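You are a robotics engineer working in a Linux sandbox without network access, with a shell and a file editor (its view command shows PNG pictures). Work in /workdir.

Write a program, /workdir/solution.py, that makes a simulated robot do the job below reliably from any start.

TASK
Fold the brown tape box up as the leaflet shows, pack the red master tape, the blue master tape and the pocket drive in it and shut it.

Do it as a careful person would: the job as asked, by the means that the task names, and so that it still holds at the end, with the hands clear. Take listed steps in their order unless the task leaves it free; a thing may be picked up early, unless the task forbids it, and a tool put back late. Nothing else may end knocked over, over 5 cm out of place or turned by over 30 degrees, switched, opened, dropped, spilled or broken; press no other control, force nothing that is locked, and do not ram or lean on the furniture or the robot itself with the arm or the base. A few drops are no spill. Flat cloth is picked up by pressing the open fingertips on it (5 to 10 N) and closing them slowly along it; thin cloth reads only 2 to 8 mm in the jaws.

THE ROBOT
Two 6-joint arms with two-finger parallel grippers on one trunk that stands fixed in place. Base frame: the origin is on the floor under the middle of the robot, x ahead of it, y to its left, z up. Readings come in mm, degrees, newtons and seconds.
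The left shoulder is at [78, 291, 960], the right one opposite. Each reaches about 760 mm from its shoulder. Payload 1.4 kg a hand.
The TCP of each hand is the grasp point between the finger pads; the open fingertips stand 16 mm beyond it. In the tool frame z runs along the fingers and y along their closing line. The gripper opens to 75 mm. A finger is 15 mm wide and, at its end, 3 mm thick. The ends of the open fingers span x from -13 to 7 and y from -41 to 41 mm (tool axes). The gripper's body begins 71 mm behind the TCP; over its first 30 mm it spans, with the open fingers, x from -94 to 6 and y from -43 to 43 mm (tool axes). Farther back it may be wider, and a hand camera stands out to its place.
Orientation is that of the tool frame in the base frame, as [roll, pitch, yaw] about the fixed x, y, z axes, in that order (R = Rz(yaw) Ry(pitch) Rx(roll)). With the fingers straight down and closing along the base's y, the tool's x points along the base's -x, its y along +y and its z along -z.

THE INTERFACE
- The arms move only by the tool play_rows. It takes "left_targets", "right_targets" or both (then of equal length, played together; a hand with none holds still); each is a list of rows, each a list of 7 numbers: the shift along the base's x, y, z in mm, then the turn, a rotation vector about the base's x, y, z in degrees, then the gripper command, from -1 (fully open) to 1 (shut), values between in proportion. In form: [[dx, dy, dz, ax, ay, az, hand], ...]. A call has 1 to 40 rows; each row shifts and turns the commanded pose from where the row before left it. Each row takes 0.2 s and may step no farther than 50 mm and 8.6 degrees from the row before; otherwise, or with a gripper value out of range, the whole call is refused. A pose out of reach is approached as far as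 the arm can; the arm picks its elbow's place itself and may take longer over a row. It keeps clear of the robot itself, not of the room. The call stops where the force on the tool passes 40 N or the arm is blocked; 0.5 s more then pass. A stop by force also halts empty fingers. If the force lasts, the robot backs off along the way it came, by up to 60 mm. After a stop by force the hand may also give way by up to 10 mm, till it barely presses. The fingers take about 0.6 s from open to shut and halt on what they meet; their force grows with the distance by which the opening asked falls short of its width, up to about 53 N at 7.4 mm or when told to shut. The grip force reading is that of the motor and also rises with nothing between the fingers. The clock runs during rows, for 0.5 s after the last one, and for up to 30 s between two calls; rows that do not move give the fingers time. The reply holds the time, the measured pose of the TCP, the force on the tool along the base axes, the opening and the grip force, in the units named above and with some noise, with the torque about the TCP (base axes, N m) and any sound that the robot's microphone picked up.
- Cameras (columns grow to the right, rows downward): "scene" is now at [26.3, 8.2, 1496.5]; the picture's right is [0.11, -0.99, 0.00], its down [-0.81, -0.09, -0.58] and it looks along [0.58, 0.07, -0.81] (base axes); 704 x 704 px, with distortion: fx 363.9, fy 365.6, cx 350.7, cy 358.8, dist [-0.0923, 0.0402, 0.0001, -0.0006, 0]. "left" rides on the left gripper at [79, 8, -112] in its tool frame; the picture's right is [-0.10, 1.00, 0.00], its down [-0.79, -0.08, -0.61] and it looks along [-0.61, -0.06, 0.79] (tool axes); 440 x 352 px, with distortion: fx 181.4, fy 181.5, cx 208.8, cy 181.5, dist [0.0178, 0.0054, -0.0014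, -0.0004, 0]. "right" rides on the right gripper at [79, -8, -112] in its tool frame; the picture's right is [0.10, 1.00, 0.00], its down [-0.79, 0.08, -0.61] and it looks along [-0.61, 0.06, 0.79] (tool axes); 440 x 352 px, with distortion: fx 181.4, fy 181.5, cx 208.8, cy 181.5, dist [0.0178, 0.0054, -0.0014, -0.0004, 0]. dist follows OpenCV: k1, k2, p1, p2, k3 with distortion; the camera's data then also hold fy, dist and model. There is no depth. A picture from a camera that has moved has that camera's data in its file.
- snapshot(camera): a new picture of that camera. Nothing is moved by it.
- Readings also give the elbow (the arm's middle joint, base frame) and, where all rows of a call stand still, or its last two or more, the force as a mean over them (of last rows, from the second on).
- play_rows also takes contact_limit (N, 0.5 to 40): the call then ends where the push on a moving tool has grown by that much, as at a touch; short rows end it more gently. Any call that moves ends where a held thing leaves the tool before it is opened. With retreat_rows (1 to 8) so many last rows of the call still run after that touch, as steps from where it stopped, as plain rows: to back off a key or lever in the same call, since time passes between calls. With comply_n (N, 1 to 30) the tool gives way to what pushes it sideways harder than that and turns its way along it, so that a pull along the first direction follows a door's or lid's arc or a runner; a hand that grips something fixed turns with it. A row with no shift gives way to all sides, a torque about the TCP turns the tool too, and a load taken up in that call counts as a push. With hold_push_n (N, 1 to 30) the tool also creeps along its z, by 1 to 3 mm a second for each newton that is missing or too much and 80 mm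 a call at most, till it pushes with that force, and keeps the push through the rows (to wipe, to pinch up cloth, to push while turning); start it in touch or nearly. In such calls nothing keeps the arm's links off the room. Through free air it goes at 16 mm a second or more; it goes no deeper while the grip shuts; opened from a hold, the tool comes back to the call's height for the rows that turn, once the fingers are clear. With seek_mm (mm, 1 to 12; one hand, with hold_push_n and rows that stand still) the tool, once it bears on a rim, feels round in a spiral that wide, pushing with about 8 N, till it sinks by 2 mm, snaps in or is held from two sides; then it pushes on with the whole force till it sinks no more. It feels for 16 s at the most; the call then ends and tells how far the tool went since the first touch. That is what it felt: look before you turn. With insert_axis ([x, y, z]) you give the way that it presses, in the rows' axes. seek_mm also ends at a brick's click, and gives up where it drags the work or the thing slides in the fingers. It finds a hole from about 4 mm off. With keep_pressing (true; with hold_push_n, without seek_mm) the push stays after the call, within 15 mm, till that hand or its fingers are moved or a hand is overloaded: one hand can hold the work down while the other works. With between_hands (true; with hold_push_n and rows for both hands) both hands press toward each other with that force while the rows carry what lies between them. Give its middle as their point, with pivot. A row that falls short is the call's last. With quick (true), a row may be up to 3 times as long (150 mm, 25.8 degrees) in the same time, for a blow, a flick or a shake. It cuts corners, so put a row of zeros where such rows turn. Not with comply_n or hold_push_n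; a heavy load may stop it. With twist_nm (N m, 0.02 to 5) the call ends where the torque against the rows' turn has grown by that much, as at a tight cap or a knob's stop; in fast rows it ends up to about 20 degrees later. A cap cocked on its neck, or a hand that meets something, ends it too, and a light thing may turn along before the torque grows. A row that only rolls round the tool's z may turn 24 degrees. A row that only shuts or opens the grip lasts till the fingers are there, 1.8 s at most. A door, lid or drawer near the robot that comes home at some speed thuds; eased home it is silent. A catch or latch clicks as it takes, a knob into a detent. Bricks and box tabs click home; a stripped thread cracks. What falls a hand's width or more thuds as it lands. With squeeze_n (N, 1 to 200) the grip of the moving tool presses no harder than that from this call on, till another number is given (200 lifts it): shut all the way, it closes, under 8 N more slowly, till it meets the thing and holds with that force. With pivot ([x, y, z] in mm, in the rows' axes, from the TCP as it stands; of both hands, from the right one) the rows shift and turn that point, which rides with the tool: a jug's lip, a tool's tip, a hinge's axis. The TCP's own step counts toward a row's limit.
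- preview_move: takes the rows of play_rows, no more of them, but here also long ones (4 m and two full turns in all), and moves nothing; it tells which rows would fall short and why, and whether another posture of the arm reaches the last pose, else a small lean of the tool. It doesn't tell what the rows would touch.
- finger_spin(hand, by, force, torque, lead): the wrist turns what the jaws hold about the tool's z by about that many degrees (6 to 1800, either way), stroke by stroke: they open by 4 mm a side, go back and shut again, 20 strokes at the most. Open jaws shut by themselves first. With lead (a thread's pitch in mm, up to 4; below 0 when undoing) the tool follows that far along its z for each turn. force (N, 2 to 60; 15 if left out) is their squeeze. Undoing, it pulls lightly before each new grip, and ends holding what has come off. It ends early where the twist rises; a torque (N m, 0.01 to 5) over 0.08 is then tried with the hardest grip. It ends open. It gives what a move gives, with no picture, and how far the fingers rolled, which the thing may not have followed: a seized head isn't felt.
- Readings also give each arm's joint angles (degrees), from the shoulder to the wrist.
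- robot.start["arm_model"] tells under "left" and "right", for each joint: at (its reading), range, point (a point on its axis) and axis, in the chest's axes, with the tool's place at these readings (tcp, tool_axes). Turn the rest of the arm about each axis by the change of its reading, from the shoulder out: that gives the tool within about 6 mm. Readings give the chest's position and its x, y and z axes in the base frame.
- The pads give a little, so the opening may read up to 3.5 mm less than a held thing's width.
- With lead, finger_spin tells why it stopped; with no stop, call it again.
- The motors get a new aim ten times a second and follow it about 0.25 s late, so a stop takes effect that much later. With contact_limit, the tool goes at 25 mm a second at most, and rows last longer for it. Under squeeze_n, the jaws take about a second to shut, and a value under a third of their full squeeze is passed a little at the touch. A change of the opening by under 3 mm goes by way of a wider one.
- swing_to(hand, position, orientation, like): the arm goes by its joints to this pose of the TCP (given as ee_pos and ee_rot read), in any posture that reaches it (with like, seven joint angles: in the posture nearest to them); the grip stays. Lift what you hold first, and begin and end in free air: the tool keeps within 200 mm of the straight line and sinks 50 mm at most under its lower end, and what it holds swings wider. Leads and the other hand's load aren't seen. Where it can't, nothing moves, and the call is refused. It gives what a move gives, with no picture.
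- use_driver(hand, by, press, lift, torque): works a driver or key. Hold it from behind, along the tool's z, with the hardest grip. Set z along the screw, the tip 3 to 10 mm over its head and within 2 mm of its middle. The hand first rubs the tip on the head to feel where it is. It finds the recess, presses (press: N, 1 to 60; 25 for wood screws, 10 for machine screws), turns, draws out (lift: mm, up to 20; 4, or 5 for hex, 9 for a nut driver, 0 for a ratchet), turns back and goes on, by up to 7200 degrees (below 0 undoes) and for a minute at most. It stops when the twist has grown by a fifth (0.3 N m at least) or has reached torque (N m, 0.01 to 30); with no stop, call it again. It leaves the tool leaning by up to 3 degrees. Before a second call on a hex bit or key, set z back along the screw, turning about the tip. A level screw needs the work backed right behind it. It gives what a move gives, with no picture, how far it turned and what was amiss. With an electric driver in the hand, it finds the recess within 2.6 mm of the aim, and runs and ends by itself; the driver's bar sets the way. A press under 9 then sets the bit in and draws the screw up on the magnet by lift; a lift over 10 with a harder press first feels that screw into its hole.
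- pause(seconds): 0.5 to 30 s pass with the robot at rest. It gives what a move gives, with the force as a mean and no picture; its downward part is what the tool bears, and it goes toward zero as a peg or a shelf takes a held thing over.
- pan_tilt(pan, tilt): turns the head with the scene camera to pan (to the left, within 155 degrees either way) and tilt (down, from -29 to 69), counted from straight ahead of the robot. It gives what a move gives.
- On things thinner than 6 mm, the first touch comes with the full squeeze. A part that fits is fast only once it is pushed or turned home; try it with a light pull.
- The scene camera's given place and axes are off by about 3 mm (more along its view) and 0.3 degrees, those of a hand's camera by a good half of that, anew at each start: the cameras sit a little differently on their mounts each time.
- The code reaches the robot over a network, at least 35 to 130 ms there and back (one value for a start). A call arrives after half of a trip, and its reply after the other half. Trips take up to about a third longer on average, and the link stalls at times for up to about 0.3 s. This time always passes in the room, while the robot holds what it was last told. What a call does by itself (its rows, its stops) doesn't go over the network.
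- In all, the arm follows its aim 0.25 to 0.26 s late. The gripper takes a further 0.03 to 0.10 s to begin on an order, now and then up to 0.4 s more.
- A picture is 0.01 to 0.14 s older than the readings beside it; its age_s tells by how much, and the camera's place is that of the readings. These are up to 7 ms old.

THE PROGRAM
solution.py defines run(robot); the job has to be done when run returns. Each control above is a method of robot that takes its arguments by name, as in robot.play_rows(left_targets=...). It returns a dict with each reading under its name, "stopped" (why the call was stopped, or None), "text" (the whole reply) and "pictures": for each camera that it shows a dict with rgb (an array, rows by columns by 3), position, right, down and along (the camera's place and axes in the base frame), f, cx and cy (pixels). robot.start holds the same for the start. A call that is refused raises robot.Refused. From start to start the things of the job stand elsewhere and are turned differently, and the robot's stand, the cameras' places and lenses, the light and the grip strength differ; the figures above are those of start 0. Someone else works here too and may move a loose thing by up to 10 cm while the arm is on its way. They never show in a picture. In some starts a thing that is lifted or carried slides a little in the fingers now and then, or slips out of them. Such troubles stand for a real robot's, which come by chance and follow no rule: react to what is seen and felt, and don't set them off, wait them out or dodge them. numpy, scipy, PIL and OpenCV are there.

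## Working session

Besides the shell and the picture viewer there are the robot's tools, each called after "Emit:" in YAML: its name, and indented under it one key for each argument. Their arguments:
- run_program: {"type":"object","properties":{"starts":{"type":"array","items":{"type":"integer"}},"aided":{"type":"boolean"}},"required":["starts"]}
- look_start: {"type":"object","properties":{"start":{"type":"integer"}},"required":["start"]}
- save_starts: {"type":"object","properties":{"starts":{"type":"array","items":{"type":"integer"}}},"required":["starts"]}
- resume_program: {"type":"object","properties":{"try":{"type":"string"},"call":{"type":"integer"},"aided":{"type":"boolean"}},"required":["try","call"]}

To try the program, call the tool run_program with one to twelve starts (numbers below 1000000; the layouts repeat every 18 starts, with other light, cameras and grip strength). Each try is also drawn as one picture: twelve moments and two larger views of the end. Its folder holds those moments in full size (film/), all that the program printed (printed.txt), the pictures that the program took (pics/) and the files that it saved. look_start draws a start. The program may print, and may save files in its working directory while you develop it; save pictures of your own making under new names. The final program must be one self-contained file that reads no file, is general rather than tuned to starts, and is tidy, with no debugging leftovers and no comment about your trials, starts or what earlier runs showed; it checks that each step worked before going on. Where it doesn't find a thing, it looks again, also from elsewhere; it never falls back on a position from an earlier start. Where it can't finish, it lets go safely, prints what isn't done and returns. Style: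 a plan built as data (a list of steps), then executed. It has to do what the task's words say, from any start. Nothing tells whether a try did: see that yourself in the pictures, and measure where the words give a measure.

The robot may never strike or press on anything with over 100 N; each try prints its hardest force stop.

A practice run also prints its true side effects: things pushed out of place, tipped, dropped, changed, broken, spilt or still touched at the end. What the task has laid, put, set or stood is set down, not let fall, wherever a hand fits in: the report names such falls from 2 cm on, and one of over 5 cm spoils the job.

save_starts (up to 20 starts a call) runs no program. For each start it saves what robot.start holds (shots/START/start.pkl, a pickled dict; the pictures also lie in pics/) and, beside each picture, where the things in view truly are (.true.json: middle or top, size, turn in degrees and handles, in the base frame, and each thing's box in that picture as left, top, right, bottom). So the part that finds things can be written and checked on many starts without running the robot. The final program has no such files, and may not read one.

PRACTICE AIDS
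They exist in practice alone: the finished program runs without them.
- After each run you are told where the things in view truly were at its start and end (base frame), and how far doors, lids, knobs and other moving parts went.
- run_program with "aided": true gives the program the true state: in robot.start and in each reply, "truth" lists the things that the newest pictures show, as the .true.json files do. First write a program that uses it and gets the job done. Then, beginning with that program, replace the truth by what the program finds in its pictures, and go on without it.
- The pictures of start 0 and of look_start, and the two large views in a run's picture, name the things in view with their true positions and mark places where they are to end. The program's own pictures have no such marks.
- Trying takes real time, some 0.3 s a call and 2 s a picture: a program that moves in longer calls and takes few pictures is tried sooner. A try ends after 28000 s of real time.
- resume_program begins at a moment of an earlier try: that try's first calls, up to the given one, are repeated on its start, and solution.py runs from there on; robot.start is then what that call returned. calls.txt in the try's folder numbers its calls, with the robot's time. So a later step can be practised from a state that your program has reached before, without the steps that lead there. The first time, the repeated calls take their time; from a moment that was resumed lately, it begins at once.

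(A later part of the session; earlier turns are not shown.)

```bash
cd /workdir; wc -l src/*.py; cat src/p1_core.py src/p2_rig.py
```

```text
  193 src/p1_core.py
  247 src/p2_rig.py
   92 src/p3_box.py
  414 src/p4_eyes.py
  166 src/p5_job.py
  299 src/p6_fold.py
  122 src/p7_items.py
   47 src/p8_lid.py
   51 src/p9_plan.py
   72 src/zz_dev.py
 1703 total
import copy
import re

import numpy as np
import cv2
from scipy.ndimage import map_coordinates
from scipy.spatial import ConvexHull
from scipy.spatial.transform import Rotation

X, Y, Z = np.eye(3)
HANDS = ("left", "right")


def vec(*values):
    return np.array(values, float)


def unit(v):
    v = np.asarray(v, float)
    return v / (np.linalg.norm(v) + 1e-12)


def turn(rotvec):
    """Rotation matrix of a rotation vector in degrees."""
    return cv2.Rodrigues(np.radians(np.asarray(rotvec, float)))[0]


def turn_of(matrix):
    """Rotation vector, in degrees, of a rotation matrix."""
    return Rotation.from_matrix(matrix).as_rotvec(degrees=True)


def rx(a):
    return turn(X * a)


def ry(a):
    return turn(Y * a)


def rz(a):
    return turn(Z * a)


def sind(a):
    return np.sin(np.radians(a))


def cosd(a):
    return np.cos(np.radians(a))


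def atan2d(y, x):
    return np.degrees(np.arctan2(y, x))


def wrap(a, period=360.0):
    return (a + period / 2) % period - period / 2


DOWN = np.diag([-1.0, 1.0, -1.0])


# ---------------------------------------------------------------- arm kinematics

SHOULDER_OUT, UPPER_ARM, FOREARM, ELBOW_BEND, WRIST = 20.0, 264.0, 252.2, 13.76, 74.0
TCP_FROM_WRIST = vec(44.0, 0, 166.3)
JOINT_LOW = vec(-100, -60, 24, -84.5, 6, -114.5)
JOINT_HIGH = vec(100, 112, 168, 84.5, 174, 114.5)


def side_of(hand):
    return 1.0 if hand == "left" else -1.0


def shoulder(hand):
    return vec(60, 300 * side_of(hand), 960)


def forward(hand, q):
    """TCP, tool axes, and a point and the axis of each joint."""
    s = side_of(hand)
    plane = rz(-s * q[0])
    p2 = shoulder(hand) + plane @ X * SHOULDER_OUT
    along = lambda a: plane @ vec(sind(a), 0, cosd(a))
    p3 = p2 + UPPER_ARM * along(q[1])
    p4 = p3 + FOREARM * along(q[1] + q[2] - ELBOW_BEND)
    pitch = q[1] + q[2] + q[3]
    p5 = p4 + WRIST * along(pitch)
    wrist = plane @ ry(pitch)
    R = wrist @ rx(s * (90 - q[4])) @ rz(-s * q[5])
    axes = [-s * Z, plane @ Y, plane @ Y, plane @ Y, -s * wrist @ X, -s * R @ Z]
    return p5 + R @ TCP_FROM_WRIST, R, np.array([shoulder(hand), p2, p3, p4, p5, p5]), np.array(axes)


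def inverse(hand, p, R):
    """Joint angles for a pose, and by how much (mm or degrees) the pose is beyond the limits."""
    s = side_of(hand)
    w = p - R @ TCP_FROM_WRIST - shoulder(hand)
    azimuth = atan2d(w[1], w[0])
    local = rz(-azimuth) @ R
    pitch = atan2d(local[0, 2], local[2, 2]) % 360
    lean = -np.degrees(np.arcsin(np.clip(local[1, 2], -1, 1)))
    roll = atan2d(local[1, 0], local[1, 1])
    r = np.hypot(w[0], w[1]) - SHOULDER_OUT - WRIST * sind(pitch)
    h = w[2] - WRIST * cosd(pitch)
    d = np.hypot(r, h)
    bend = np.degrees(np.arccos(np.clip((d * d - UPPER_ARM ** 2 - FOREARM ** 2) / (2 * UPPER_ARM * FOREARM), -1, 1)))
    q2 = atan2d(r, h) - atan2d(FOREARM * sind(bend), UPPER_ARM + FOREARM * cosd(bend))
    q3 = bend + ELBOW_BEND
    q = vec(-s * azimuth, q2, q3, wrap(pitch - q2 - q3), 90 - s * lean, -s * roll)
    excess = max(np.max(JOINT_LOW - q), np.max(q - JOINT_HIGH)) + max(0.0, d - UPPER_ARM - FOREARM)
    return q, excess


def nearest_joints(hand, p, R, point):
    """Joint angles that put a point of the tool at p; its orientation gives way at the limits."""
    q, excess = inverse(hand, p - R @ point, R)
    if excess <= 0:
        return q
    q = np.clip(q, JOINT_LOW, JOINT_HIGH)
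    for _ in range(25):
        tcp, now, at, axes = forward(hand, q)
        here = tcp + now @ point
        error = np.r_[p - here, 0.25 * turn_of(R @ now.T)]
        J = np.vstack([np.radians(np.cross(axes, here - at)).T, 0.25 * axes.T])
        free = np.ones(6, bool)
        for _ in range(3):
            step = np.linalg.solve((J * free).T @ (J * free) + 0.02 * np.eye(6), (J * free).T @ error)
            free &= ~(((q <= JOINT_LOW) & (step < 0)) | ((q >= JOINT_HIGH) & (step > 0)))
        step *= free * min(1.0, 10 / (np.abs(step).max() + 1e-9))
        q = np.clip(q + step, JOINT_LOW, JOINT_HIGH)
        if np.abs(step).max() < 0.02:
            break
    return q


def weight_torques(hand, q):
    """Torque of the arm's own weight, in N m, about its three pitch joints."""
    tcp, R, at, axes = forward(hand, q)
    centres = np.array([(at[1] + at[2]) / 2, (at[2] + at[3]) / 2, at[4], tcp + R @ vec(-40, 0, -100)])
    weights = 9.81e-3 * vec(1.2, 0.9, 0.7, 0.9)
    outward = np.cross(axes[1], Z)
    return vec(*[weights[j:] @ ((centres[j:] - at[j + 1]) @ outward) for j in range(3)])


def bent(hand, q, errors):
    """True joint angles for read ones; errors holds six offsets and three compliances."""
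    sag = np.zeros(6)
    sag[1:4] = errors[6:9] * weight_torques(hand, q)
    return q + errors[:6] + sag


def true_pose(hand, q, errors):
    tcp, R, _, _ = forward(hand, bent(hand, q, errors))
    return tcp + errors[9:12], R


def joints_for(hand, p, R, point, errors):
    """Read joint angles at which a point of the tool is truly at p."""
    q = np.clip(inverse(hand, p - R @ point, R)[0], JOINT_LOW, JOINT_HIGH)
    for _ in range(2):
        tcp, axes, _, _ = forward(hand, q)
        true_tcp, true_axes = true_pose(hand, q, errors)
        shift = true_tcp + true_axes @ point - tcp - axes @ point
        q = nearest_joints(hand, p - shift, axes @ true_axes.T @ R, point)
    return q


class Frame:
    """An origin and axes in the base frame."""

    def __init__(self, origin, axes):
        self.origin, self.axes = np.asarray(origin, float), axes

    def at(self, x, y, z=0.0):
        return self.origin + self.axes @ vec(x, y, z)

    def local(self, points):
        return (points - self.origin) @ self.axes

    def world(self, points):
        return points @ self.axes.T + self.origin

    def seen_from(self, other):
        return Frame(other.local(self.origin), other.axes.T @ self.axes)

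    def nudged(self, change):
        """Shifted and turned along its own axes."""
        return Frame(self.at(*change[:3]), self.axes @ turn(change[3:6]))

    def child(self, x, y, yaw):
        return Frame(self.at(x, y), self.axes @ rz(yaw))


# ---------------------------------------------------------------- moving the arms

TABLE = 750.0
OPEN = 75.0
TIP = vec(0, 0, 16)
COMPLIANCE = vec(0.72, 0.72, 0.72, 5.7, 5.7, 5.7)       # degrees per N m
STICTION = vec(0.22, 0.33, 0.33, 0.22, 0.28, 0.3)       # degrees that a joint trails its order
FARTHEST = 96.0                                         # mm that an order may lie beyond the hand
NEAREST = 239.0                                         # the least x to which a low hand is ordered
PARKED = {"left": vec(190, 440, 990), "right": vec(190, -440, 990)}


class Trouble(Exception):
    """A step did not go as planned."""


class Stopped(Trouble):
    """A move ended early; the hands have let go and backed off."""


def fingertip(side, opening):
    """The inner edge of one fingertip in the tool frame; side is the sign of its y."""
    return vec(0, side * opening / 2, 16)


class Goal:
    """Where a point of the tool is to be, the opening ordered, and the forces to exert.

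    The joints are soft, so a force is exerted by ordering them beyond the pose by what it bends them.
    loads lists pairs of a point of the tool and a force along the base axes.
    """

    def __init__(self, place, axes, opening, point=TIP, loads=(), pace=25.0, rows=1):
        self.place, self.axes, self.opening, self.point = np.asarray(place, float), axes, opening, point
        self.force = sum((np.asarray(f, float) for _, f in loads), np.zeros(3))
        self.torque = sum((np.cross(axes @ (at - point), f) for at, f in loads), np.zeros(3))
        self.pace, self.rows = pace, rows

    def but(self, **changes):
        other = copy.copy(self)
        other.__dict__.update(changes)
        return other

    def about(self, point):
        """The same goal, told for another point of the tool."""
        shift = self.axes @ (point - self.point)
        return self.but(place=self.place + shift, point=point, torque=self.torque - np.cross(shift, self.force))

    def eased(self, rows=3):
        return self.but(force=np.zeros(3), torque=np.zeros(3), rows=rows)

    def toward(self, other, share):
        mixed = {name: getattr(self, name) + share * (getattr(other, name) - getattr(self, name))
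                 for name in ("place", "opening", "point", "force", "torque")}
        return other.but(axes=turn(share * turn_of(other.axes @ self.axes.T)) @ self.axes, **mixed)


def bending(hand, q, goal):
    """By how much a goal's loads bend the joints at the angles q."""
    tcp, R, at, axes = forward(hand, q)
    bend = COMPLIANCE * (np.cross(axes, tcp + R @ goal.point - at) @ goal.force + axes @ goal.torque) / 1000
    return bend * min(1.0, FARTHEST / (np.linalg.norm(forward(hand, q + bend)[0] - tcp) + 1e-9))


class Rig:
    """Moves the hands to true poses, given the errors of the arms' readings."""

    def __init__(self, robot):
        self.robot = robot
        self.reading, self.carrying, self.clicks = robot.start, False, 0
        self.errors = {hand: np.zeros(12) for hand in HANDS}
        self.ordered, self.wanted, self.drift, self.offset, self.goal = {}, {}, {}, {}, {}
        for hand in HANDS:
            self.restart(hand, min(OPEN, self.width(hand)))

    def restart(self, hand, opening):
        """Takes the measured pose for the ordered one."""
        self.ordered[hand] = self.wanted[hand] = self.joints(hand)
        self.drift[hand], self.offset[hand] = np.zeros((2, 6))
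        self.goal[hand] = Goal(self.where(hand), self.pose(hand)[1], opening)

    def joints(self, hand):
        return np.array(self.reading[hand + "_joint angles"])[[0, 1, 3, 4, 5, 6]]

    def width(self, hand):
        return self.reading[hand + "_grip_width"]

    def laden(self, hand):
        return self.carrying and hand == "right"

    def force(self, hand):
        return np.array(self.reading[hand + "_contact_force"])

    def pose(self, hand):
        return true_pose(hand, self.joints(hand), self.errors[hand])

    def where(self, hand, point=TIP):
        tcp, axes = self.pose(hand)
        return tcp + axes @ point

    def joints_at(self, hand, goal):
        return joints_for(hand, goal.place, goal.axes, goal.point, self.errors[hand])

    def reaches(self, hand, goal, elbow=0.0):
        """Whether the arm can take a goal's pose with room left in its joints, and more of it in the elbow."""
        q = self.joints_at(hand, goal)
        return bool(np.all(q > JOINT_LOW + 1) and np.all(q < JOINT_HIGH - 1) and q[2] > JOINT_LOW[2] + elbow)

    def exerts(self, hand, goal):
        """Whether the arm can also be ordered as far beyond a goal as its loads ask, clear of the robot's body."""
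        q = self.joints_at(hand, goal)
        order = q + bending(hand, q, goal)
        return (self.reaches(hand, goal, 10) and bool(np.all(order > JOINT_LOW - 2) and np.all(order < JOINT_HIGH + 2))
                and forward(hand, order)[0][0] > NEAREST)

    def order_for(self, hand, goal):
        """The joint angles to order for a goal, allowing for its loads and for friction."""
        q = self.joints_at(hand, goal)
        self.drift[hand] = np.clip(self.drift[hand] + (q - self.wanted[hand]) / 0.6, -1, 1)
        self.wanted[hand] = q
        order = q + bending(hand, q, goal) + STICTION * self.drift[hand] + self.offset[hand]
        return np.clip(order, JOINT_LOW - 0.3, JOINT_HIGH + 0.3)

    def line(self, hand, goals):
        """Goals, one a row, along straight lines through the given ones."""
        steps, last = [], self.goal[hand]
        for goal in goals:
            if np.abs(goal.point - last.point)[[0, 2]].max() > 0.1:
                last = last.about(goal.point)
            turned = np.linalg.norm(turn_of(goal.axes @ last.axes.T))
            moved = np.linalg.norm(goal.place - last.place)
            count = int(np.ceil(max(goal.rows, moved / goal.pace, turned / min(7.0, goal.pace / 2.5)) - 1e-6))
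            steps += [last.toward(goal, i / count) for i in range(1, count + 1)]
            last = goal
        return steps

    def swing(self, hand, goal, height):
        """Goals that rise to a height over the table, turn the wrist the way that it can, and sink to a goal."""
        start = self.goal[hand].eased(1).about(goal.point)
        ends = [g.but(place=vec(*g.place[:2], max(g.place[2], TABLE + height)), pace=40.0) for g in (start, goal)]
        first, last = (self.joints_at(hand, g) for g in ends)
        count = int(np.ceil(max(1, np.linalg.norm(ends[1].place - ends[0].place) / 40, np.abs(last - first)[3:].max() / 7)))
        across = [ends[0].toward(ends[1], i / count).but(
            axes=true_pose(hand, first + (last - first) * i / count, self.errors[hand])[1], pace=45.0, rows=1)
            for i in range(1, count + 1)]
        return ends[:1] * int(ends[0].place[2] > start.place[2] + 1) + across + [goal]

    def orders_for(self, steps):
        """For each row that takes the hands through their steps together: its step, and each hand's joint angles and opening."""
        rows = []
        for i in range(max(map(len, steps.values()))):
            before, parts = dict(self.ordered), 1
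            for hand in steps:
                self.goal[hand] = steps[hand][min(i, len(steps[hand]) - 1)]
                self.ordered[hand] = self.order_for(hand, self.goal[hand])
                (a, A), (b, B) = (forward(hand, q[hand])[:2] for q in (before, self.ordered))
                parts = max(parts, int(np.ceil(max(np.linalg.norm(b - a) / 48, np.linalg.norm(turn_of(B @ A.T)) / 8.3))))
            rows += [(i, {hand: (before[hand] + (self.ordered[hand] - before[hand]) * part / parts, self.goal[hand].opening)
                          for hand in steps}) for part in range(1, parts + 1)]
        return rows

    def play(self, steps, squeeze):
        """Plays steps; after an early end it gives the reason and the steps that are left."""
        poses = {hand: forward(hand, self.ordered[hand])[:2] for hand in steps}
        rows = self.orders_for(steps)
        for first in range(0, len(rows), 40):
            chunk, options = rows[first:first + 40], {} if squeeze is None else {"squeeze_n": squeeze}
            for _, orders in chunk:
                for hand, (q, opening) in orders.items():
                    (a, A), (b, B) = poses[hand], forward(hand, q)[:2]
                    grip, poses[hand] = np.clip(1 - 2 * opening / OPEN, -1, 1), (b, B)
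                    options.setdefault(hand + "_targets", []).append(np.r_[b - a, turn_of(B @ A.T), grip].tolist())
            self.reading = self.robot.play_rows(**options)
            self.clicks += str(self.reading.get("heard")).count("click")
            why = self.reading["stopped"] or next((text for key, text in self.reading.items() if "reach" in key and text), None)
            if why:
                number = re.search(r"row (\d+)", str(why))
                step, orders = chunk[min(int(number[1]), len(chunk)) - 1 if number else 0]
                self.ordered.update({hand: self.joints(hand) for hand in HANDS} if self.reading["stopped"] else
                                    {hand: q for hand, (q, _) in orders.items()})
                return str(why), {hand: steps.get(hand, [])[step:] or [self.goal[hand]] for hand in HANDS}
        return None, None

    def move(self, squeeze=None, **ways):
        """Takes the hands through their lists of goals, together.

        Card that leaves the jaws is no reason to stop, and a hand that presses on something is meant to be blocked.
        """
        steps = {hand: self.line(hand, goals) for hand, goals in ways.items()}
        for _ in range(4):
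            why, steps = self.play(steps, squeeze)
            if not why:
                return
            pressing = any(np.linalg.norm(left[0].force) > 8 for left in steps.values())
            say('  (%s)' % why[30:60].strip())  # DEV
            if "blocked" in why and pressing:
                if max(map(len, steps.values())) == 1:
                    return
            elif self.carrying or "left the tool" not in why:
                break
        self.back_off()
        raise Stopped("a move was stopped: " + why)

    def back_off(self):
        """Lets go of the box, about the lower fingertip, draws the hands back and orders their poses anew."""
        for hand in HANDS:
            if self.where(hand)[2] < TABLE + 62:
                axes, width, wide = self.pose(hand)[1], self.width(hand), self.width(hand) > 11
                lower, opening = -np.sign(axes[2, 1]), OPEN if wide else 26
                here = Goal(self.where(hand, fingertip(lower, width)), axes, 0 if self.laden(hand) else width, fingertip(lower, width))
                loose = here if self.laden(hand) else here.but(opening=opening, point=fingertip(lower, opening))
                back = loose.but(place=here.place + 66 * (Z if wide else unit(Z - 2 * axes[:, 2])), pace=14.0)
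                self.goal[hand] = here
                self.play({hand: self.line(hand, [loose.but(rows=5), back, back.but(rows=2)])}, 200)
        for hand in HANDS:
            q = np.clip(self.joints(hand), JOINT_LOW + 3, JOINT_HIGH - 3)
            tcp, axes, _, _ = forward(hand, q)
            tcp = vec(max(tcp[0], NEAREST + 6), tcp[1], tcp[2] + 8)
            try:
                self.reading = self.robot.swing_to(hand=hand, position=tcp.tolist(), like=np.insert(q, 2, 0).tolist(),
                                                   orientation=Rotation.from_matrix(axes).as_euler("xyz", degrees=True).tolist())
                q = inverse(hand, tcp, axes)[0]
            except self.robot.Refused:
                q = self.ordered[hand]
            self.restart(hand, self.goal[hand].opening)
            self.ordered[hand] = q

    def go(self, hand, *goals, squeeze=None):
        self.move(squeeze, **{hand: goals})

    def aim(self, hand, *goals, squeeze=None):
        """Goes through goals in free air, then adds to the coming orders what the joints trail by."""
        self.go(hand, *goals, squeeze=squeeze)
        say('  aim', hand[0], (self.goal[hand].place - self.where(hand, self.goal[hand].point)).round()) if AIMS else 0  # DEV
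        self.offset[hand] = np.clip(self.offset[hand] + self.wanted[hand] - self.joints(hand), -1.2, 1.2)

    def travel(self, height=90.0, **goals):
        self.offset.update({hand: np.zeros(6) for hand in goals})
        self.move(200, **{hand: self.swing(hand, goal, height) for hand, goal in goals.items()})

    def wait(self, seconds):
        self.reading = self.robot.pause(seconds=seconds)

    def park(self, *hands):
        self.travel(130.0, **{hand: Goal(PARKED[hand], DOWN, OPEN) for hand in hands})
```

```bash
cd /workdir; cat src/p3_box.py src/p4_eyes.py
```

```text
# ---------------------------------------------------------------- the box

CARD = 3.0


def mirrored(half):
    return half + [(-x, y) for x, y in half[::-1]]


def box_panels():
    """For each panel of the flat blank: its parent, a point and the axis of its crease, and its outline.

    The box's x runs across it, away from the robot; its y runs from the front wall to the lid.
    """
    panels = {}

    def add(name, parent, pivot, axis, outline):
        panels[name] = (parent, vec(*pivot, 0), vec(*axis, 0), np.array([(x, y, 0.0) for x, y in outline]))

    add("base", None, (0, 0), (1, 0), mirrored([(91.5, -97), (91.5, 96)]))
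    add("front wall", "base", (0, -97), (-1, 0), mirrored([(93, -148), (93, -97)]))
    add("wall top", "front wall", (0, -148), (-1, 0), mirrored([(90, -154.5), (90, -148)]))
    add("inner wall", "wall top", (0, -154.5), (-1, 0),
        mirrored([(32, -204.5), (33, -207.5), (67, -207.5), (68, -204.5), (87, -204.5), (89.5, -154.5)]))
    add("back wall", "base", (0, 96), (1, 0), mirrored([(92, 96), (92, 147)]))
    add("lid", "back wall", (0, 147), (1, 0), mirrored([(87.5, 147), (87.5, 331)]))
    add("flap", "lid", (0, 331), (1, 0), mirrored([(82, 331), (71, 371)]))
    for s, name in ((1, "far"), (-1, "near")):
        def sided(outline):
            return [(s * x, y) for x, y in outline][::s]
        add(name + " side", "base", (s * 91.5, 0), (0, -s), sided([(91.5, -93.5), (143, -93.5), (143, 93), (91.5, 93)]))
        add(name + " front ear", name + " side", (0, -93.5), (-1, 0),
            sided([(94.5, -154), (131.5, -154), (141.5, -134), (141.5, -93.5), (94.5, -93.5)]))
        add(name + " back ear", name + " side", (0, 93), (1, 0),
            sided([(94.5, 93), (141.1, 93), (141.1, 131.5), (131.3, 151), (94.5, 151)]))
        add(name + " wing", "lid", (s * 86.5, 0), (0, -s),
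            sided([(86.5, 151), (104, 160), (119, 178), (130, 199), (130, 306), (86.5, 323)]))
    return panels


PANELS = box_panels()
CREASES = [name for name in PANELS if name != "base"]


def placed_panels(angles):
    """The frame of each panel's middle plane in the box's frame, for the angles of the creases."""
    frames = {"base": Frame(Z * CARD / 2, np.eye(3))}
    for name, angle in zip(CREASES, angles):
        parent, pivot, axis, _ = PANELS[name]
        bend, above = turn(axis * angle), frames[parent]
        frames[name] = Frame(above.origin + above.axes @ (pivot - bend @ pivot), above.axes @ bend)
    return frames


def rim_points(name, step=6.0):
    """Points along a panel's outline, its direction at each, and whether they lie on the panel's crease."""
    parent, pivot, axis, outline = PANELS[name]
    points, directions = [], []
    for a, b in zip(outline, np.roll(outline, -1, 0)):
        length = np.linalg.norm(b - a)
        count = int(length / step)
        points += [a + (b - a) * (i + 0.5) / count for i in range(count)]
        directions += [(b - a) / length] * count
    return np.array(points), np.array(directions), np.linalg.norm(np.cross(points - pivot, axis), axis=1) < 0.1 * bool(parent)


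def slab(name):
    """The planes that bound a panel, without its tabs."""
    corners = np.maximum(PANELS[name][3], vec(-999, -204.5, 0))
    return np.unique(ConvexHull(np.vstack([corners + Z * CARD / 2, corners - Z * CARD / 2])).equations.round(6), axis=0)


RIMS = {name: rim_points(name) for name in PANELS}
SLABS = {name: slab(name) for name in PANELS}


def first_met(frames, eye, points):
    """The index of the first panel that the ray from an eye through each point meets; one past the last for none."""
    depths = np.full((len(frames) + 1, len(points)), 1e6)
    for depth, (name, frame) in zip(depths, frames.items()):
        planes = SLABS[name]
        rate = (points - eye) @ frame.axes @ planes[:, :3].T + 1e-9
        crossing = -(planes[:, :3] @ frame.local(eye) + planes[:, 3]) / rate
        enter, leave = np.where(rate < 0, crossing, 0).max(1), np.where(rate > 0, crossing, np.inf).min(1)
        depth[:] = np.where(enter < leave, enter, np.inf)
    return depths.argmin(0)


def on_table(pose):
    return Frame(vec(*pose[:2], TABLE), rz(pose[2]))


# ---------------------------------------------------------------- seeing

def gripper_parts(opening, laden):
    """Corners, in the tool frame, of convex pieces that cover a gripper and what it holds."""
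    parts = [[(x, y, z) for x in (-94, 8) for y in (-49, 49) for z in (-69, -108)],
             [(x, y, z) for x in (-78, -10) for y in (-34, 34) for z in (-100, -160)]]
    if laden:
        parts.append([(x, y, z) for x in (-58, 58) for y in (-32, 32) for z in (4, 25)])
    for s in (1, -1):
        levels = ((-6, 3, 4, 17), (-27, 4, 10, -10), (-78, 7, 26, -75))
        parts.append([(x, s * (opening / 2 + y), z) for low, high, thick, z in levels for x in (low, high) for y in (-1, thick)])
    return [np.array(part, float) for part in parts]


CUBE = np.array([(x, y, z) for x in (-1, 1) for y in (-1, 1) for z in (-1, 1)], float)


class View:
    """A picture, with the arms' readings at its time."""

    def __init__(self, camera, picture, rig):
        self.camera, self.picture = camera, picture
        self.rgb = picture["rgb"].astype(np.float32)
        self.joints = {hand: rig.joints(hand) for hand in HANDS}
        self.openings = {hand: rig.width(hand) for hand in HANDS}
        self.laden = {hand: rig.laden(hand) for hand in HANDS}
        u, _, vt = np.linalg.svd(np.stack([picture[name] for name in ("right", "down", "along")], 1))
        self.given = Frame(picture["position"], u @ vt)
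        self.brown = cv2.GaussianBlur(self.rgb[..., 0] - 0.55 * self.rgb[..., 2], (0, 0), 0.7)
        self.green = cv2.GaussianBlur(0.6 * self.rgb[..., 1], (0, 0), 0.7)
        self.light = cv2.GaussianBlur(self.rgb[..., 0], (0, 0), 2.0) + 25

    def pixels(self, points):
        """Where points, given in the camera's frame, show."""
        p = self.picture
        depth = np.maximum(points[..., 2], 8.0)
        x, y = points[..., 0] / depth, points[..., 1] / depth
        k1, k2, p1, p2, _ = p["dist"]
        r = np.minimum(x * x + y * y, 2.5)
        scale = 1 + k1 * r + k2 * r * r
        return np.stack([p["f"] * (x * scale + 2 * p1 * x * y + p2 * (r + 2 * x * x)) + p["cx"],
                         p["fy"] * (y * scale + p1 * (r + 2 * y * y) + 2 * p2 * x * y) + p["cy"]], -1)

    def blank_mask(self):
        return np.zeros(self.rgb.shape[:2], np.uint8)

    def paint(self, mask, points):
        """Fills the convex hull of points, given in the camera's frame."""
        points = points[points[:, 2] > 8]
        if len(points) > 2:
            hull = cv2.convexHull(np.round(np.clip(self.pixels(points), -4000, 4000) * 4).astype(np.int32))
            cv2.fillConvexPoly(mask, hull, 1, shift=2)


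def sample(image, pixels, order=1, outside=0.0):
    return map_coordinates(image, [pixels[..., 1], pixels[..., 0]], order=order, cval=outside)


class Outline:
    """Points on the box's edges in a view, for a camera pose in the box's frame and the creases' angles.

    Edges show where card ends, and where a standing panel borders on a level one, which is lit better.
    Their normals point away from the brighter side.
    """

    def __init__(self, view, camera, angles, hidden):
        self.view, self.hidden, frames, found = view, hidden, placed_panels(angles), []
        facing = [np.sign(frame.local(camera.origin)[2]) for frame in frames.values()]
        lit = np.array([side * frame.axes[2, 2] for side, frame in zip(facing, frames.values())] + [0.0])
        for index, (name, frame) in enumerate(frames.items()):
            points, directions, on_crease = RIMS[name]
            across = np.cross(directions, points - frame.local(camera.origin)) * -facing[index]
            across /= np.linalg.norm(across, axis=1)[:, None]
            outward = np.sign(across[:, 2])
            outer_face = np.where(outward * frame.axes[2, 2] < -0.7, -outward, outward)
            for inner, face in [(0, outer_face), (1, np.full(len(points), facing[index]))][:1 + int(lit[index] < 0.5)]:
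                shift = np.outer(face, Z) + np.cross(Z, directions) * (on_crease & (face > 0))[:, None]
                found.append(np.column_stack([np.tile((index, inner), (len(points), 1)), points + shift * CARD / 2, directions, across]))
        found = np.vstack(found)
        self.panel, self.inner, self.points, self.directions = found[:, 0].astype(int), found[:, 1] > 0, found[:, 2:5], found[:, 5:8]
        places, across = self.in_box(angles, self.points), self.in_box(angles, found[:, 8:], 0)
        self.at, depth = view.pixels(camera.local(places)), camera.local(places)[:, 2]
        along, beside = (view.pixels(camera.local(places + step)) - self.at for step in (self.in_box(angles, self.directions, 0), across))
        scale = np.linalg.norm(along, axis=1) + 1e-9
        self.normals = along[:, ::-1] * vec(1, -1) / scale[:, None]
        pixels_per_mm = (beside * self.normals).sum(1) + 1e-9
        self.normals *= (np.sign(pixels_per_mm) * (1 - 2 * self.inner))[:, None]
        self.weights = np.minimum(1.0, 1.5 * scale)
        keep = (depth > 40) & (scale > 0.1)
        for reach in (-3.0, 3.0):
            keep &= sample(hidden, self.at + reach * self.normals, 0, 1) == 0
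        for reach in (3.0, 5.0, -2.0):
            met = first_met(frames, camera.origin, (places + across * (reach / np.abs(pixels_per_mm))[:, None])[keep])
            if reach > 0:
                keep[keep] = np.where(self.inner[keep], lit[met] > 0.9, met == len(frames))
            else:
                keep[keep] = ~self.inner[keep] | (met == self.panel[keep])
        for name in ("panel", "inner", "points", "directions", "at", "normals", "weights"):
            setattr(self, name, getattr(self, name)[keep])

    def in_box(self, angles, vectors, are_points=1):
        frames = list(placed_panels(angles).values())
        axes, origins = np.array([f.axes for f in frames]), np.array([f.origin for f in frames])
        return np.einsum("nij,nj->ni", axes[self.panel], vectors) + are_points * origins[self.panel]

    def pixels(self, camera, angles):
        return self.view.pixels(camera.local(self.in_box(angles, self.points)))

    def profiles(self, reach):
        """How sharp an edge there is, from 0 to 1, at each half pixel along each point's normal."""
        offsets = np.arange(-reach - 1, reach + 1.1, 0.5)
        pixels = self.at[:, None] + self.normals[:, None] * offsets[:, None]
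        level = np.where(self.inner[:, None], sample(self.view.green, pixels), sample(self.view.brown, pixels))
        clear = sample(self.hidden, pixels, 0, 1) == 0
        drop = (level[:, :-4] - level[:, 4:]) * clear[:, :-4] * clear[:, 4:]
        return offsets[2:-2], drop, np.tanh(np.maximum(drop, 0) / (0.16 * sample(self.view.light, pixels[:, 2:-2], outside=25)))

    def edges(self, reach):
        """For each point, how far along its normal the nearest edge lies, and how much that counts."""
        offsets, drop, sharp = self.profiles(reach + 1)
        peak = np.clip((np.maximum(drop, 0) * np.exp(-0.5 * (offsets / reach) ** 2)).argmax(1), 1, len(offsets) - 2)
        before, best, after = (drop[np.arange(len(peak)), peak + k] for k in (-1, 0, 1))
        between = np.clip(0.5 * (before - after) / np.minimum(before - 2 * best + after, -1e-6), -1, 1)
        return offsets[peak] + 0.5 * between, self.weights * sharp[np.arange(len(peak)), peak] ** 2

    def crosswise(self, angles):
        """For each point, how much its edge runs across the box rather than along it."""
        return np.clip(2 - 2 * self.in_box(angles, self.directions, 0)[:, 1] ** 2, 0, 1)

    def support(self, reach=1.5):
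        """For each point, how well the picture shows an edge there."""
        return self.profiles(reach)[2].max(1) if len(self.at) else np.zeros(0)


ITEMS = {"pocket drive": (96.0, 50.0), "red tape": (80.0, 58.0), "blue tape": (80.0, 58.0)}
THICK = 16.0
MAT_DEPTH = 320.0

POSE, ANGLES = slice(0, 3), slice(3, 17)
ARM = {"left": slice(17, 29), "right": slice(29, 41)}
MOUNT = {"left": slice(41, 47), "right": slice(47, 53), "scene": slice(53, 59)}
STATES, UNKNOWNS = 59, 21
ARM_SPREAD = vec(1.0, 1.0, 1.2, 2.5, 2.0, 2.0, 0.08, 0.15, 0.4, 14, 10, 8)


class Eyes:
    """A Kalman filter over the box's pose, its creases, and the errors of the arms and cameras."""

    def __init__(self, rig):
        self.rig, self.state, spread = rig, np.zeros(STATES), np.full(STATES, 0.02)
        for hand in HANDS:
            self.state[ARM[hand]][6:9] = 0.03, 0.25, 0.5
            spread[ARM[hand]] = ARM_SPREAD
            spread[MOUNT[hand]] = 1.3, 1.3, 1.8, 0.17, 0.17, 0.17
            rig.errors[hand] = self.state[ARM[hand]]
        spread[MOUNT["scene"]] = 2.5, 2.5, 3.5, 0.25, 0.25, 0.25
        self.covariance = np.diag(spread ** 2)
        self.random = np.random.default_rng(0)

    @property
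    def pose(self):
        return self.state[POSE].copy()

    @property
    def box(self):
        return on_table(self.pose)

    def angle(self, crease):
        return self.state[ANGLES][CREASES.index(crease)]

    def expect(self, index, value, spread):
        self.state[index] = value
        self.covariance[index, :] = self.covariance[:, index] = 0
        self.covariance[index, index] = spread ** 2

    def folded(self, crease, angle, spread=3.0):
        self.expect(ANGLES.start + CREASES.index(crease), angle, spread)

    def moved(self, pose=None, spread=4.0):
        """The box was touched, or put at a pose."""
        if pose is not None:
            self.state[POSE] = pose
        self.covariance[POSE, POSE] += np.diag(vec(spread, spread, spread / 3) ** 2)

    def doubt(self, amount, camera):
        """Lets the box's pose and its folded creases drift by some share of their range, and a camera's arm a little."""
        self.moved(spread=12 * amount)
        self.covariance[ANGLES, ANGLES] += np.diag((np.abs(self.state[ANGLES]) > 2) * (7 * amount) ** 2)
        if camera in HANDS:
            self.covariance[ARM[camera], ARM[camera]] += np.diag((0.04 * ARM_SPREAD) ** 2)

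    def take(self, camera):
        self.rig.wait(0.5)
        return View(camera, self.rig.robot.snapshot(camera=camera)["pictures"][camera], self.rig)

    def camera(self, view, state=None):
        """Where a view's camera truly is."""
        state = self.state if state is None else state
        frame = view.given
        if view.camera in HANDS:
            q = view.joints[view.camera]
            read, true = Frame(*forward(view.camera, q)[:2]), Frame(*true_pose(view.camera, q, state[ARM[view.camera]]))
            mount = frame.seen_from(read)
            frame = Frame(true.at(*mount.origin), true.axes @ mount.axes)
        return frame.nudged(state[MOUNT[view.camera]])

    def hidden(self, view):
        """The part of a view that the robot itself covers."""
        mask, camera = view.blank_mask(), self.camera(view)
        if view.camera == "scene":
            view.paint(mask, camera.local(np.array([(x, y, 960) for x in (-40, 130) for y in np.linspace(-360, 360, 7)])))
        for hand in HANDS:
            errors = self.state[ARM[hand]]
            tcp, axes, joints, _ = forward(hand, bent(hand, view.joints[hand], errors))
            tool = Frame(tcp + errors[9:12], axes).seen_from(camera)
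            parts = gripper_parts(view.openings[hand], view.laden[hand])
            if hand != view.camera:
                parts.append(np.vstack([vec(85, 0, -118) + 28 * CUBE, vec(-10, 0, -135) + 14 * CUBE]))
                for a, b, radius in zip(joints[1:4], joints[2:5], (48, 42, 42)):
                    ends = camera.local(np.array([a, b]) + errors[9:12])
                    view.paint(mask, np.vstack([end + radius * CUBE for end in np.linspace(*ends, 4)]))
            for part in parts:
                view.paint(mask, tool.world(part))
        return cv2.dilate(mask, np.ones((5, 5), np.uint8))

    def outline(self, view, angles=None):
        return Outline(view, self.camera(view).seen_from(self.box), self.state[ANGLES] if angles is None else angles,
                       self.hidden(view))

    def fit(self, view, guesses=({},)):
        """Fits the box's silhouette to a view, for each guess at the angles of creases; says whether the box was found."""
        hidden, trials, before = self.hidden(view), [], (self.state.copy(), self.covariance.copy())
        for guess in guesses:
            for crease, angle in guess.items():
                self.folded(crease, angle, 7.0)
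            trials.append(self.trial(view, hidden))
            self.state[:], self.covariance = before[0], before[1].copy()
        _, state, covariance = max(trials, key=lambda trial: trial[0])
        if state is None:
            return False
        self.state[:], self.covariance = state, covariance
        return True

    def trial(self, view, hidden):
        """The score of the best silhouette near the expected one, and the filter's state and covariance with it."""
        failure = -np.inf, None, None
        seen = lambda state: self.camera(view, state).seen_from(on_table(state[POSE]))
        camera, angles = seen(self.state), self.state[ANGLES].copy()
        # The unknowns: a nudge of the camera, changes of the angles, and how far blur shifts all edges.
        link = np.zeros((UNKNOWNS, STATES))
        for i, step in enumerate(0.01 * np.eye(STATES)):
            other = seen(self.state + step).seen_from(camera)
            link[:6, i] = np.r_[other.origin, turn_of(other.axes)] / 0.01
        link[6:-1, ANGLES] = np.eye(len(CREASES))
        jitter = vec(0.6, 0.6, 0.6, 0.25, 0.25, 0.25) * (0.25 if view.camera == "scene" else 1.0)
        prior = link @ self.covariance @ link.T + np.diag(np.r_[jitter, np.zeros(len(CREASES)), 0.4] ** 2)
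        firmness, change = np.linalg.inv(prior), np.zeros(UNKNOWNS)
        for reach in (None, 6.0, 4.0, 2.5, 2.0):
            outline = Outline(view, camera.nudged(change), angles + change[6:-1], hidden)
            if len(outline.at) < 25:
                return failure
            shift = lambda c: ((outline.pixels(camera.nudged(c), angles + c[6:-1]) - outline.at) * outline.normals).sum(1) + c[-1]
            slopes = np.stack([(shift(change + 0.05 * e) - change[-1]) / 0.05 for e in np.eye(UNKNOWNS)], 1)
            if reach is None:
                change = self.search(outline, slopes, prior)
                continue
            edge, trust = outline.edges(reach)
            step = np.zeros(UNKNOWNS)
            for _ in range(6):
                weights = 0.6 * trust / (1 + ((edge - change[-1] - slopes @ step) / (0.35 * reach)) ** 2) ** 2
                information = slopes.T @ (slopes * weights[:, None]) + firmness
                step = np.linalg.solve(information, slopes.T @ (weights * (edge - change[-1])) - firmness @ change)
            change = change + step
        support, surprise = outline.support(), change @ firmness @ change
        crosswise = outline.crosswise(angles + change[6:-1])
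        shares = [(share @ support + 2) / (share.sum() + 2) for share in outline.weights * np.array([crosswise, 1 - crosswise])]
        self.last = shares, surprise, len(support)  # DEV
        if min(shares) < 0.45 or np.mean(shares) < 0.55 or surprise > 80:
            return failure
        gain = self.covariance @ link.T @ firmness
        return (outline.weights @ (support - 0.45) - 0.1 * surprise, self.state + gain @ change,
                self.covariance - gain @ (prior - np.linalg.inv(information)) @ gain.T)

    def search(self, outline, slopes, prior):
        """The change, among those that the prior allows, that lays the most points on edges."""
        reach = float(np.clip(np.ceil(3 * np.sqrt(np.einsum("ij,jk,ik->i", slopes, prior, slopes)).max()), 4, 45))
        offsets, _, sharp = outline.profiles(reach)
        root, middle, spread = np.linalg.cholesky(prior), np.zeros(UNKNOWNS), 1.3 * np.eye(UNKNOWNS)
        for blur in np.geomspace(reach / 6, 0.8, 7):
            soft = cv2.GaussianBlur(cv2.dilate(sharp, np.ones((1, 2 * int(blur) + 1))), (0, 1), 2 * blur) * outline.weights[:, None]
            trials = middle + self.random.normal(size=(1200, UNKNOWNS)) @ spread.T
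            index = np.clip(np.round((trials @ (slopes @ root).T - offsets[0]) * 2), 0, len(offsets) - 1).astype(int)
            scores = soft[np.arange(len(soft)), index].sum(1) - 0.3 * (trials ** 2).sum(1)
            best = trials[np.argsort(-scores)[:60]]
            middle, spread = best.mean(0), np.linalg.cholesky(1.3 * np.cov(best.T) + 1e-4 * np.eye(UNKNOWNS))
        return root @ middle

    def overhead(self, view, image, frame, count, pitch, height):
        """An image of a view, redrawn as from above at a height, count cells to each side of a frame's origin."""
        line = pitch * np.arange(-count, count + 1, dtype=np.float32)
        plane = frame.seen_from(self.camera(view))
        origin, axes = plane.at(0, 0, height).astype(np.float32), plane.axes.astype(np.float32)
        pixels = view.pixels(origin + line[:, None, None] * axes[:, 0] + line[:, None] * axes[:, 1]).astype(np.float32)
        return cv2.remap(image, pixels, None, cv2.INTER_LINEAR)

    def match(self, view, names, centre, reach, pitch, yaws):
        """For each named item, the scores and the poses of its best matches near a centre."""
        image = np.dstack([np.log(view.rgb + 20), 1 - self.hidden(view)]).astype(np.float32)
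        cells, margin = int(reach / pitch), int(64 / pitch)
        line, best = pitch * np.arange(-cells - margin, cells + margin + 1), {name: [] for name in names}
        size = lambda length: 2 * int(length / pitch / 2) + 1
        step = max(1, int(round((2.5 if view.camera == "scene" else 1.5) / pitch)))

        def at(plane, x, y):
            i, j = (margin + int(round(d / pitch)) for d in (x, y))
            return plane[i:i + 2 * cells + 1, j:j + 2 * cells + 1]
        for yaw in yaws:
            frame = on_table((*centre, yaw))
            eye = frame.local(self.camera(view).origin)
            foot, top = (self.overhead(view, image, frame, cells + margin, pitch, height) for height in (0, THICK))
            edges = {}
            for axis in (0, 1):
                sharp = []
                for plane in (foot, top):
                    smooth = cv2.blur(plane, (size(20), 1) if axis == 0 else (1, size(20)))
                    ahead, behind = np.roll(smooth, step, axis), np.roll(smooth, -step, axis)
                    change = cv2.transform(cv2.absdiff(ahead, behind), np.array([[1, 1, 1, 0]], np.float32))
                    sharp.append(np.where(ahead[..., 3] + behind[..., 3] > 1.9, change / (change + 0.25), 0.3))
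                for sign in (1, -1):
                    faces_eye = np.expand_dims(sign * (eye[axis] - line) > 0, 1 - axis)
                    edges[axis, sign] = np.where(faces_eye, *sharp)
            patch = cv2.blur(top, (size(12), size(50)))
            label, body = at(patch, 0, 14), at(patch, 0, -14)
            lighter = (label[..., :3].sum(-1) > body[..., :3].sum(-1))[..., None]
            label, body = np.where(lighter, label, body), np.where(lighter, body, label)
            tint = body[..., 0] - body[..., 1] - label[..., 0] + label[..., 1]
            strip = cv2.blur(top[..., 1], (size(4), size(32)))
            lettering = np.minimum(at(strip, 0, 10), at(strip, 0, -10)) - at(strip, 0, 0)
            glare = at(cv2.blur((top[..., 1] > np.log(250)).astype(np.float32), (size(40), size(80))), 0, 0) > 0.15
            lettering = np.maximum(lettering, np.where(glare, 0.03, -0.01))
            colours = {"pocket drive": np.minimum(0.03 + 2 * lettering, label[..., 2] - np.log(72)),
                       "red tape": np.minimum(tint, body[..., 0] - body[..., 1] - 0.2),
                       "blue tape": np.minimum(0.1 - tint, body[..., 2] - body[..., 0] - 0.2)}
            x, y = (line[margin:-margin] + (frame.origin @ frame.axes)[axis] for axis in (0, 1))
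            unlikely = np.maximum(0.8 - np.minimum(label[..., 3], body[..., 3]), 0) + np.maximum(np.hypot(x[:, None], y) - 780, 0) / 300
            for name in names:
                sides = []
                for (axis, sign), edge in edges.items():
                    out, along = ITEMS[name][axis] / 2, ITEMS[name][1 - axis] / 2 - 12
                    spots = np.linspace(-along, along, 2 + 2 * axis)
                    sides.append(sum(at(edge, *(sign * out, spot)[::1 - 2 * axis]) - 0.5 * at(edge, *(sign * (out + 10), spot)[::1 - 2 * axis])
                                     for spot in spots) / len(spots))
                score = (sum(sides) / 4 + np.minimum.reduce(sides)) / 2 + 2 * np.minimum(colours[name] - 0.15, 0) - unlikely
                for _ in range(3):
                    cell = np.array(np.unravel_index(score.argmax(), score.shape))
                    best[name].append((float(score.max()), vec(*frame.at(*(pitch * (cell - cells)))[:2], yaw)))
                    score = cv2.circle(score, (int(cell[1]), int(cell[0])), int(40 / pitch), -9.0, -1)
        return {name: sorted(found, key=lambda match: -match[0]) for name, found in best.items()}

    def refine(self, view, name, pose, reach=16.0):
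        """The score and the pose of an item's best match near a place."""
        _, pose = self.match(view, [name], pose[:2], reach, 1.5, np.arange(0, 180, 3.0))[name][0]
        return self.match(view, [name], pose[:2], 5.0, 1.0, pose[2] + np.arange(-3, 3.1, 1.0))[name][0]

    def items(self, view, names, known, misled):
        """The scores and poses of the named items in a view of the desk, given where they were and where they proved not to be."""
        matches, found = self.match(view, names, vec(500, -170), 380, 2.5, np.arange(0, 180, 6.0)), {}
        near = lambda pose, places, reach: any(np.linalg.norm(pose[:2] - place[:2]) < reach for place in places)
        for name in sorted(names, key=lambda name: "tape" not in name):
            def merit(match):
                score, pose = match
                return (score + 0.1 * near(pose, [known[name]] if name in known else [], 20) - 0.2 * near(pose, misled[name], 20)
                        - near(pose, [other for _, other in found.values()], 46))
            found[name] = self.refine(view, name, max(matches[name], key=merit)[1])
        return found

    def locate(self, view, guesses):
        """Searches the whole desk for the box, as it is now folded."""
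        middle, cells, pitch, margin = vec(440, 130), 75, 4.0, 110
        image = self.overhead(view, np.dstack([view.brown, view.light, 1 - self.hidden(view)]), on_table((*middle, 0)),
                              cells + margin, pitch, CARD)
        brown, clear = cv2.GaussianBlur(image[..., 0], (0, 0), 1.0), cv2.erode(image[..., 2], np.ones((5, 5)))
        slope = np.stack(np.gradient(brown), -1) * (clear / (0.05 * image[..., 1] + 1e-3))[..., None]
        ways = [np.tanh(-slope @ vec(cosd(a), sind(a))).astype(np.float32) for a in range(0, 360, 15)]
        camera, best = self.camera(view), (-np.inf, None)
        rows = columns = 2 * cells + 1
        for yaw in np.arange(-60, 61, 2.0):
            box = on_table((*middle, yaw))
            outline = Outline(view, camera.seen_from(box), self.state[ANGLES], view.blank_mask())
            rays = box.world(outline.in_box(self.state[ANGLES], outline.points)[~outline.inner]) - camera.origin
            spots = camera.origin + rays * (TABLE + CARD - camera.origin[2]) / rays[:, 2:]
            planes = np.cross(camera.axes[:, :2] @ (outline.normals[~outline.inner, ::-1] * vec(-1, 1)).T, rays.T, axis=0).T
            score = np.zeros((rows, columns), np.float32)
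            for (i, j), plane in zip(np.round((spots - box.origin)[:, :2] / pitch).astype(int) + margin, planes):
                score += ways[int(round(atan2d(plane[1], plane[0]) / 15)) % 24][i:i + rows, j:j + columns]
            if score.max() / len(spots) > best[0]:
                cell = np.array(np.unravel_index(score.argmax(), score.shape))
                best = score.max() / len(spots), (*(middle + pitch * (cell - cells)), yaw)
        if np.any(np.abs(best[1] - self.pose) > (10, 10, 4)):
            for index, (value, spread) in enumerate(zip(best[1], (8.0, 8.0, 3.0))):
                self.expect(index, value, spread)
        return self.fit(view, guesses)

    def desk_edge(self, view):
        """The x of the desk's near edge, from the two long edges of the mat that lies along it."""
        middle, cells, pitch = 440.0, 160, 2.5
        image = self.overhead(view, np.dstack([np.log(view.rgb[..., 2] + 20), 1 - self.hidden(view)]),
                              on_table((middle, -150, 0)), cells, pitch, 0)
        rise = (np.tanh(2 * (image[4:, :, 0] - image[:-4, :, 0])) * (image[4:, :, 1] * image[:-4, :, 1] > 0.9)).sum(1)
        depth = int(MAT_DEPTH / pitch)
        both = rise[depth:] + 0.5 * cv2.dilate(rise, np.ones((7, 1))).ravel()[:-depth]
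        return middle + pitch * (both.argmax() + 2 - cells)
```

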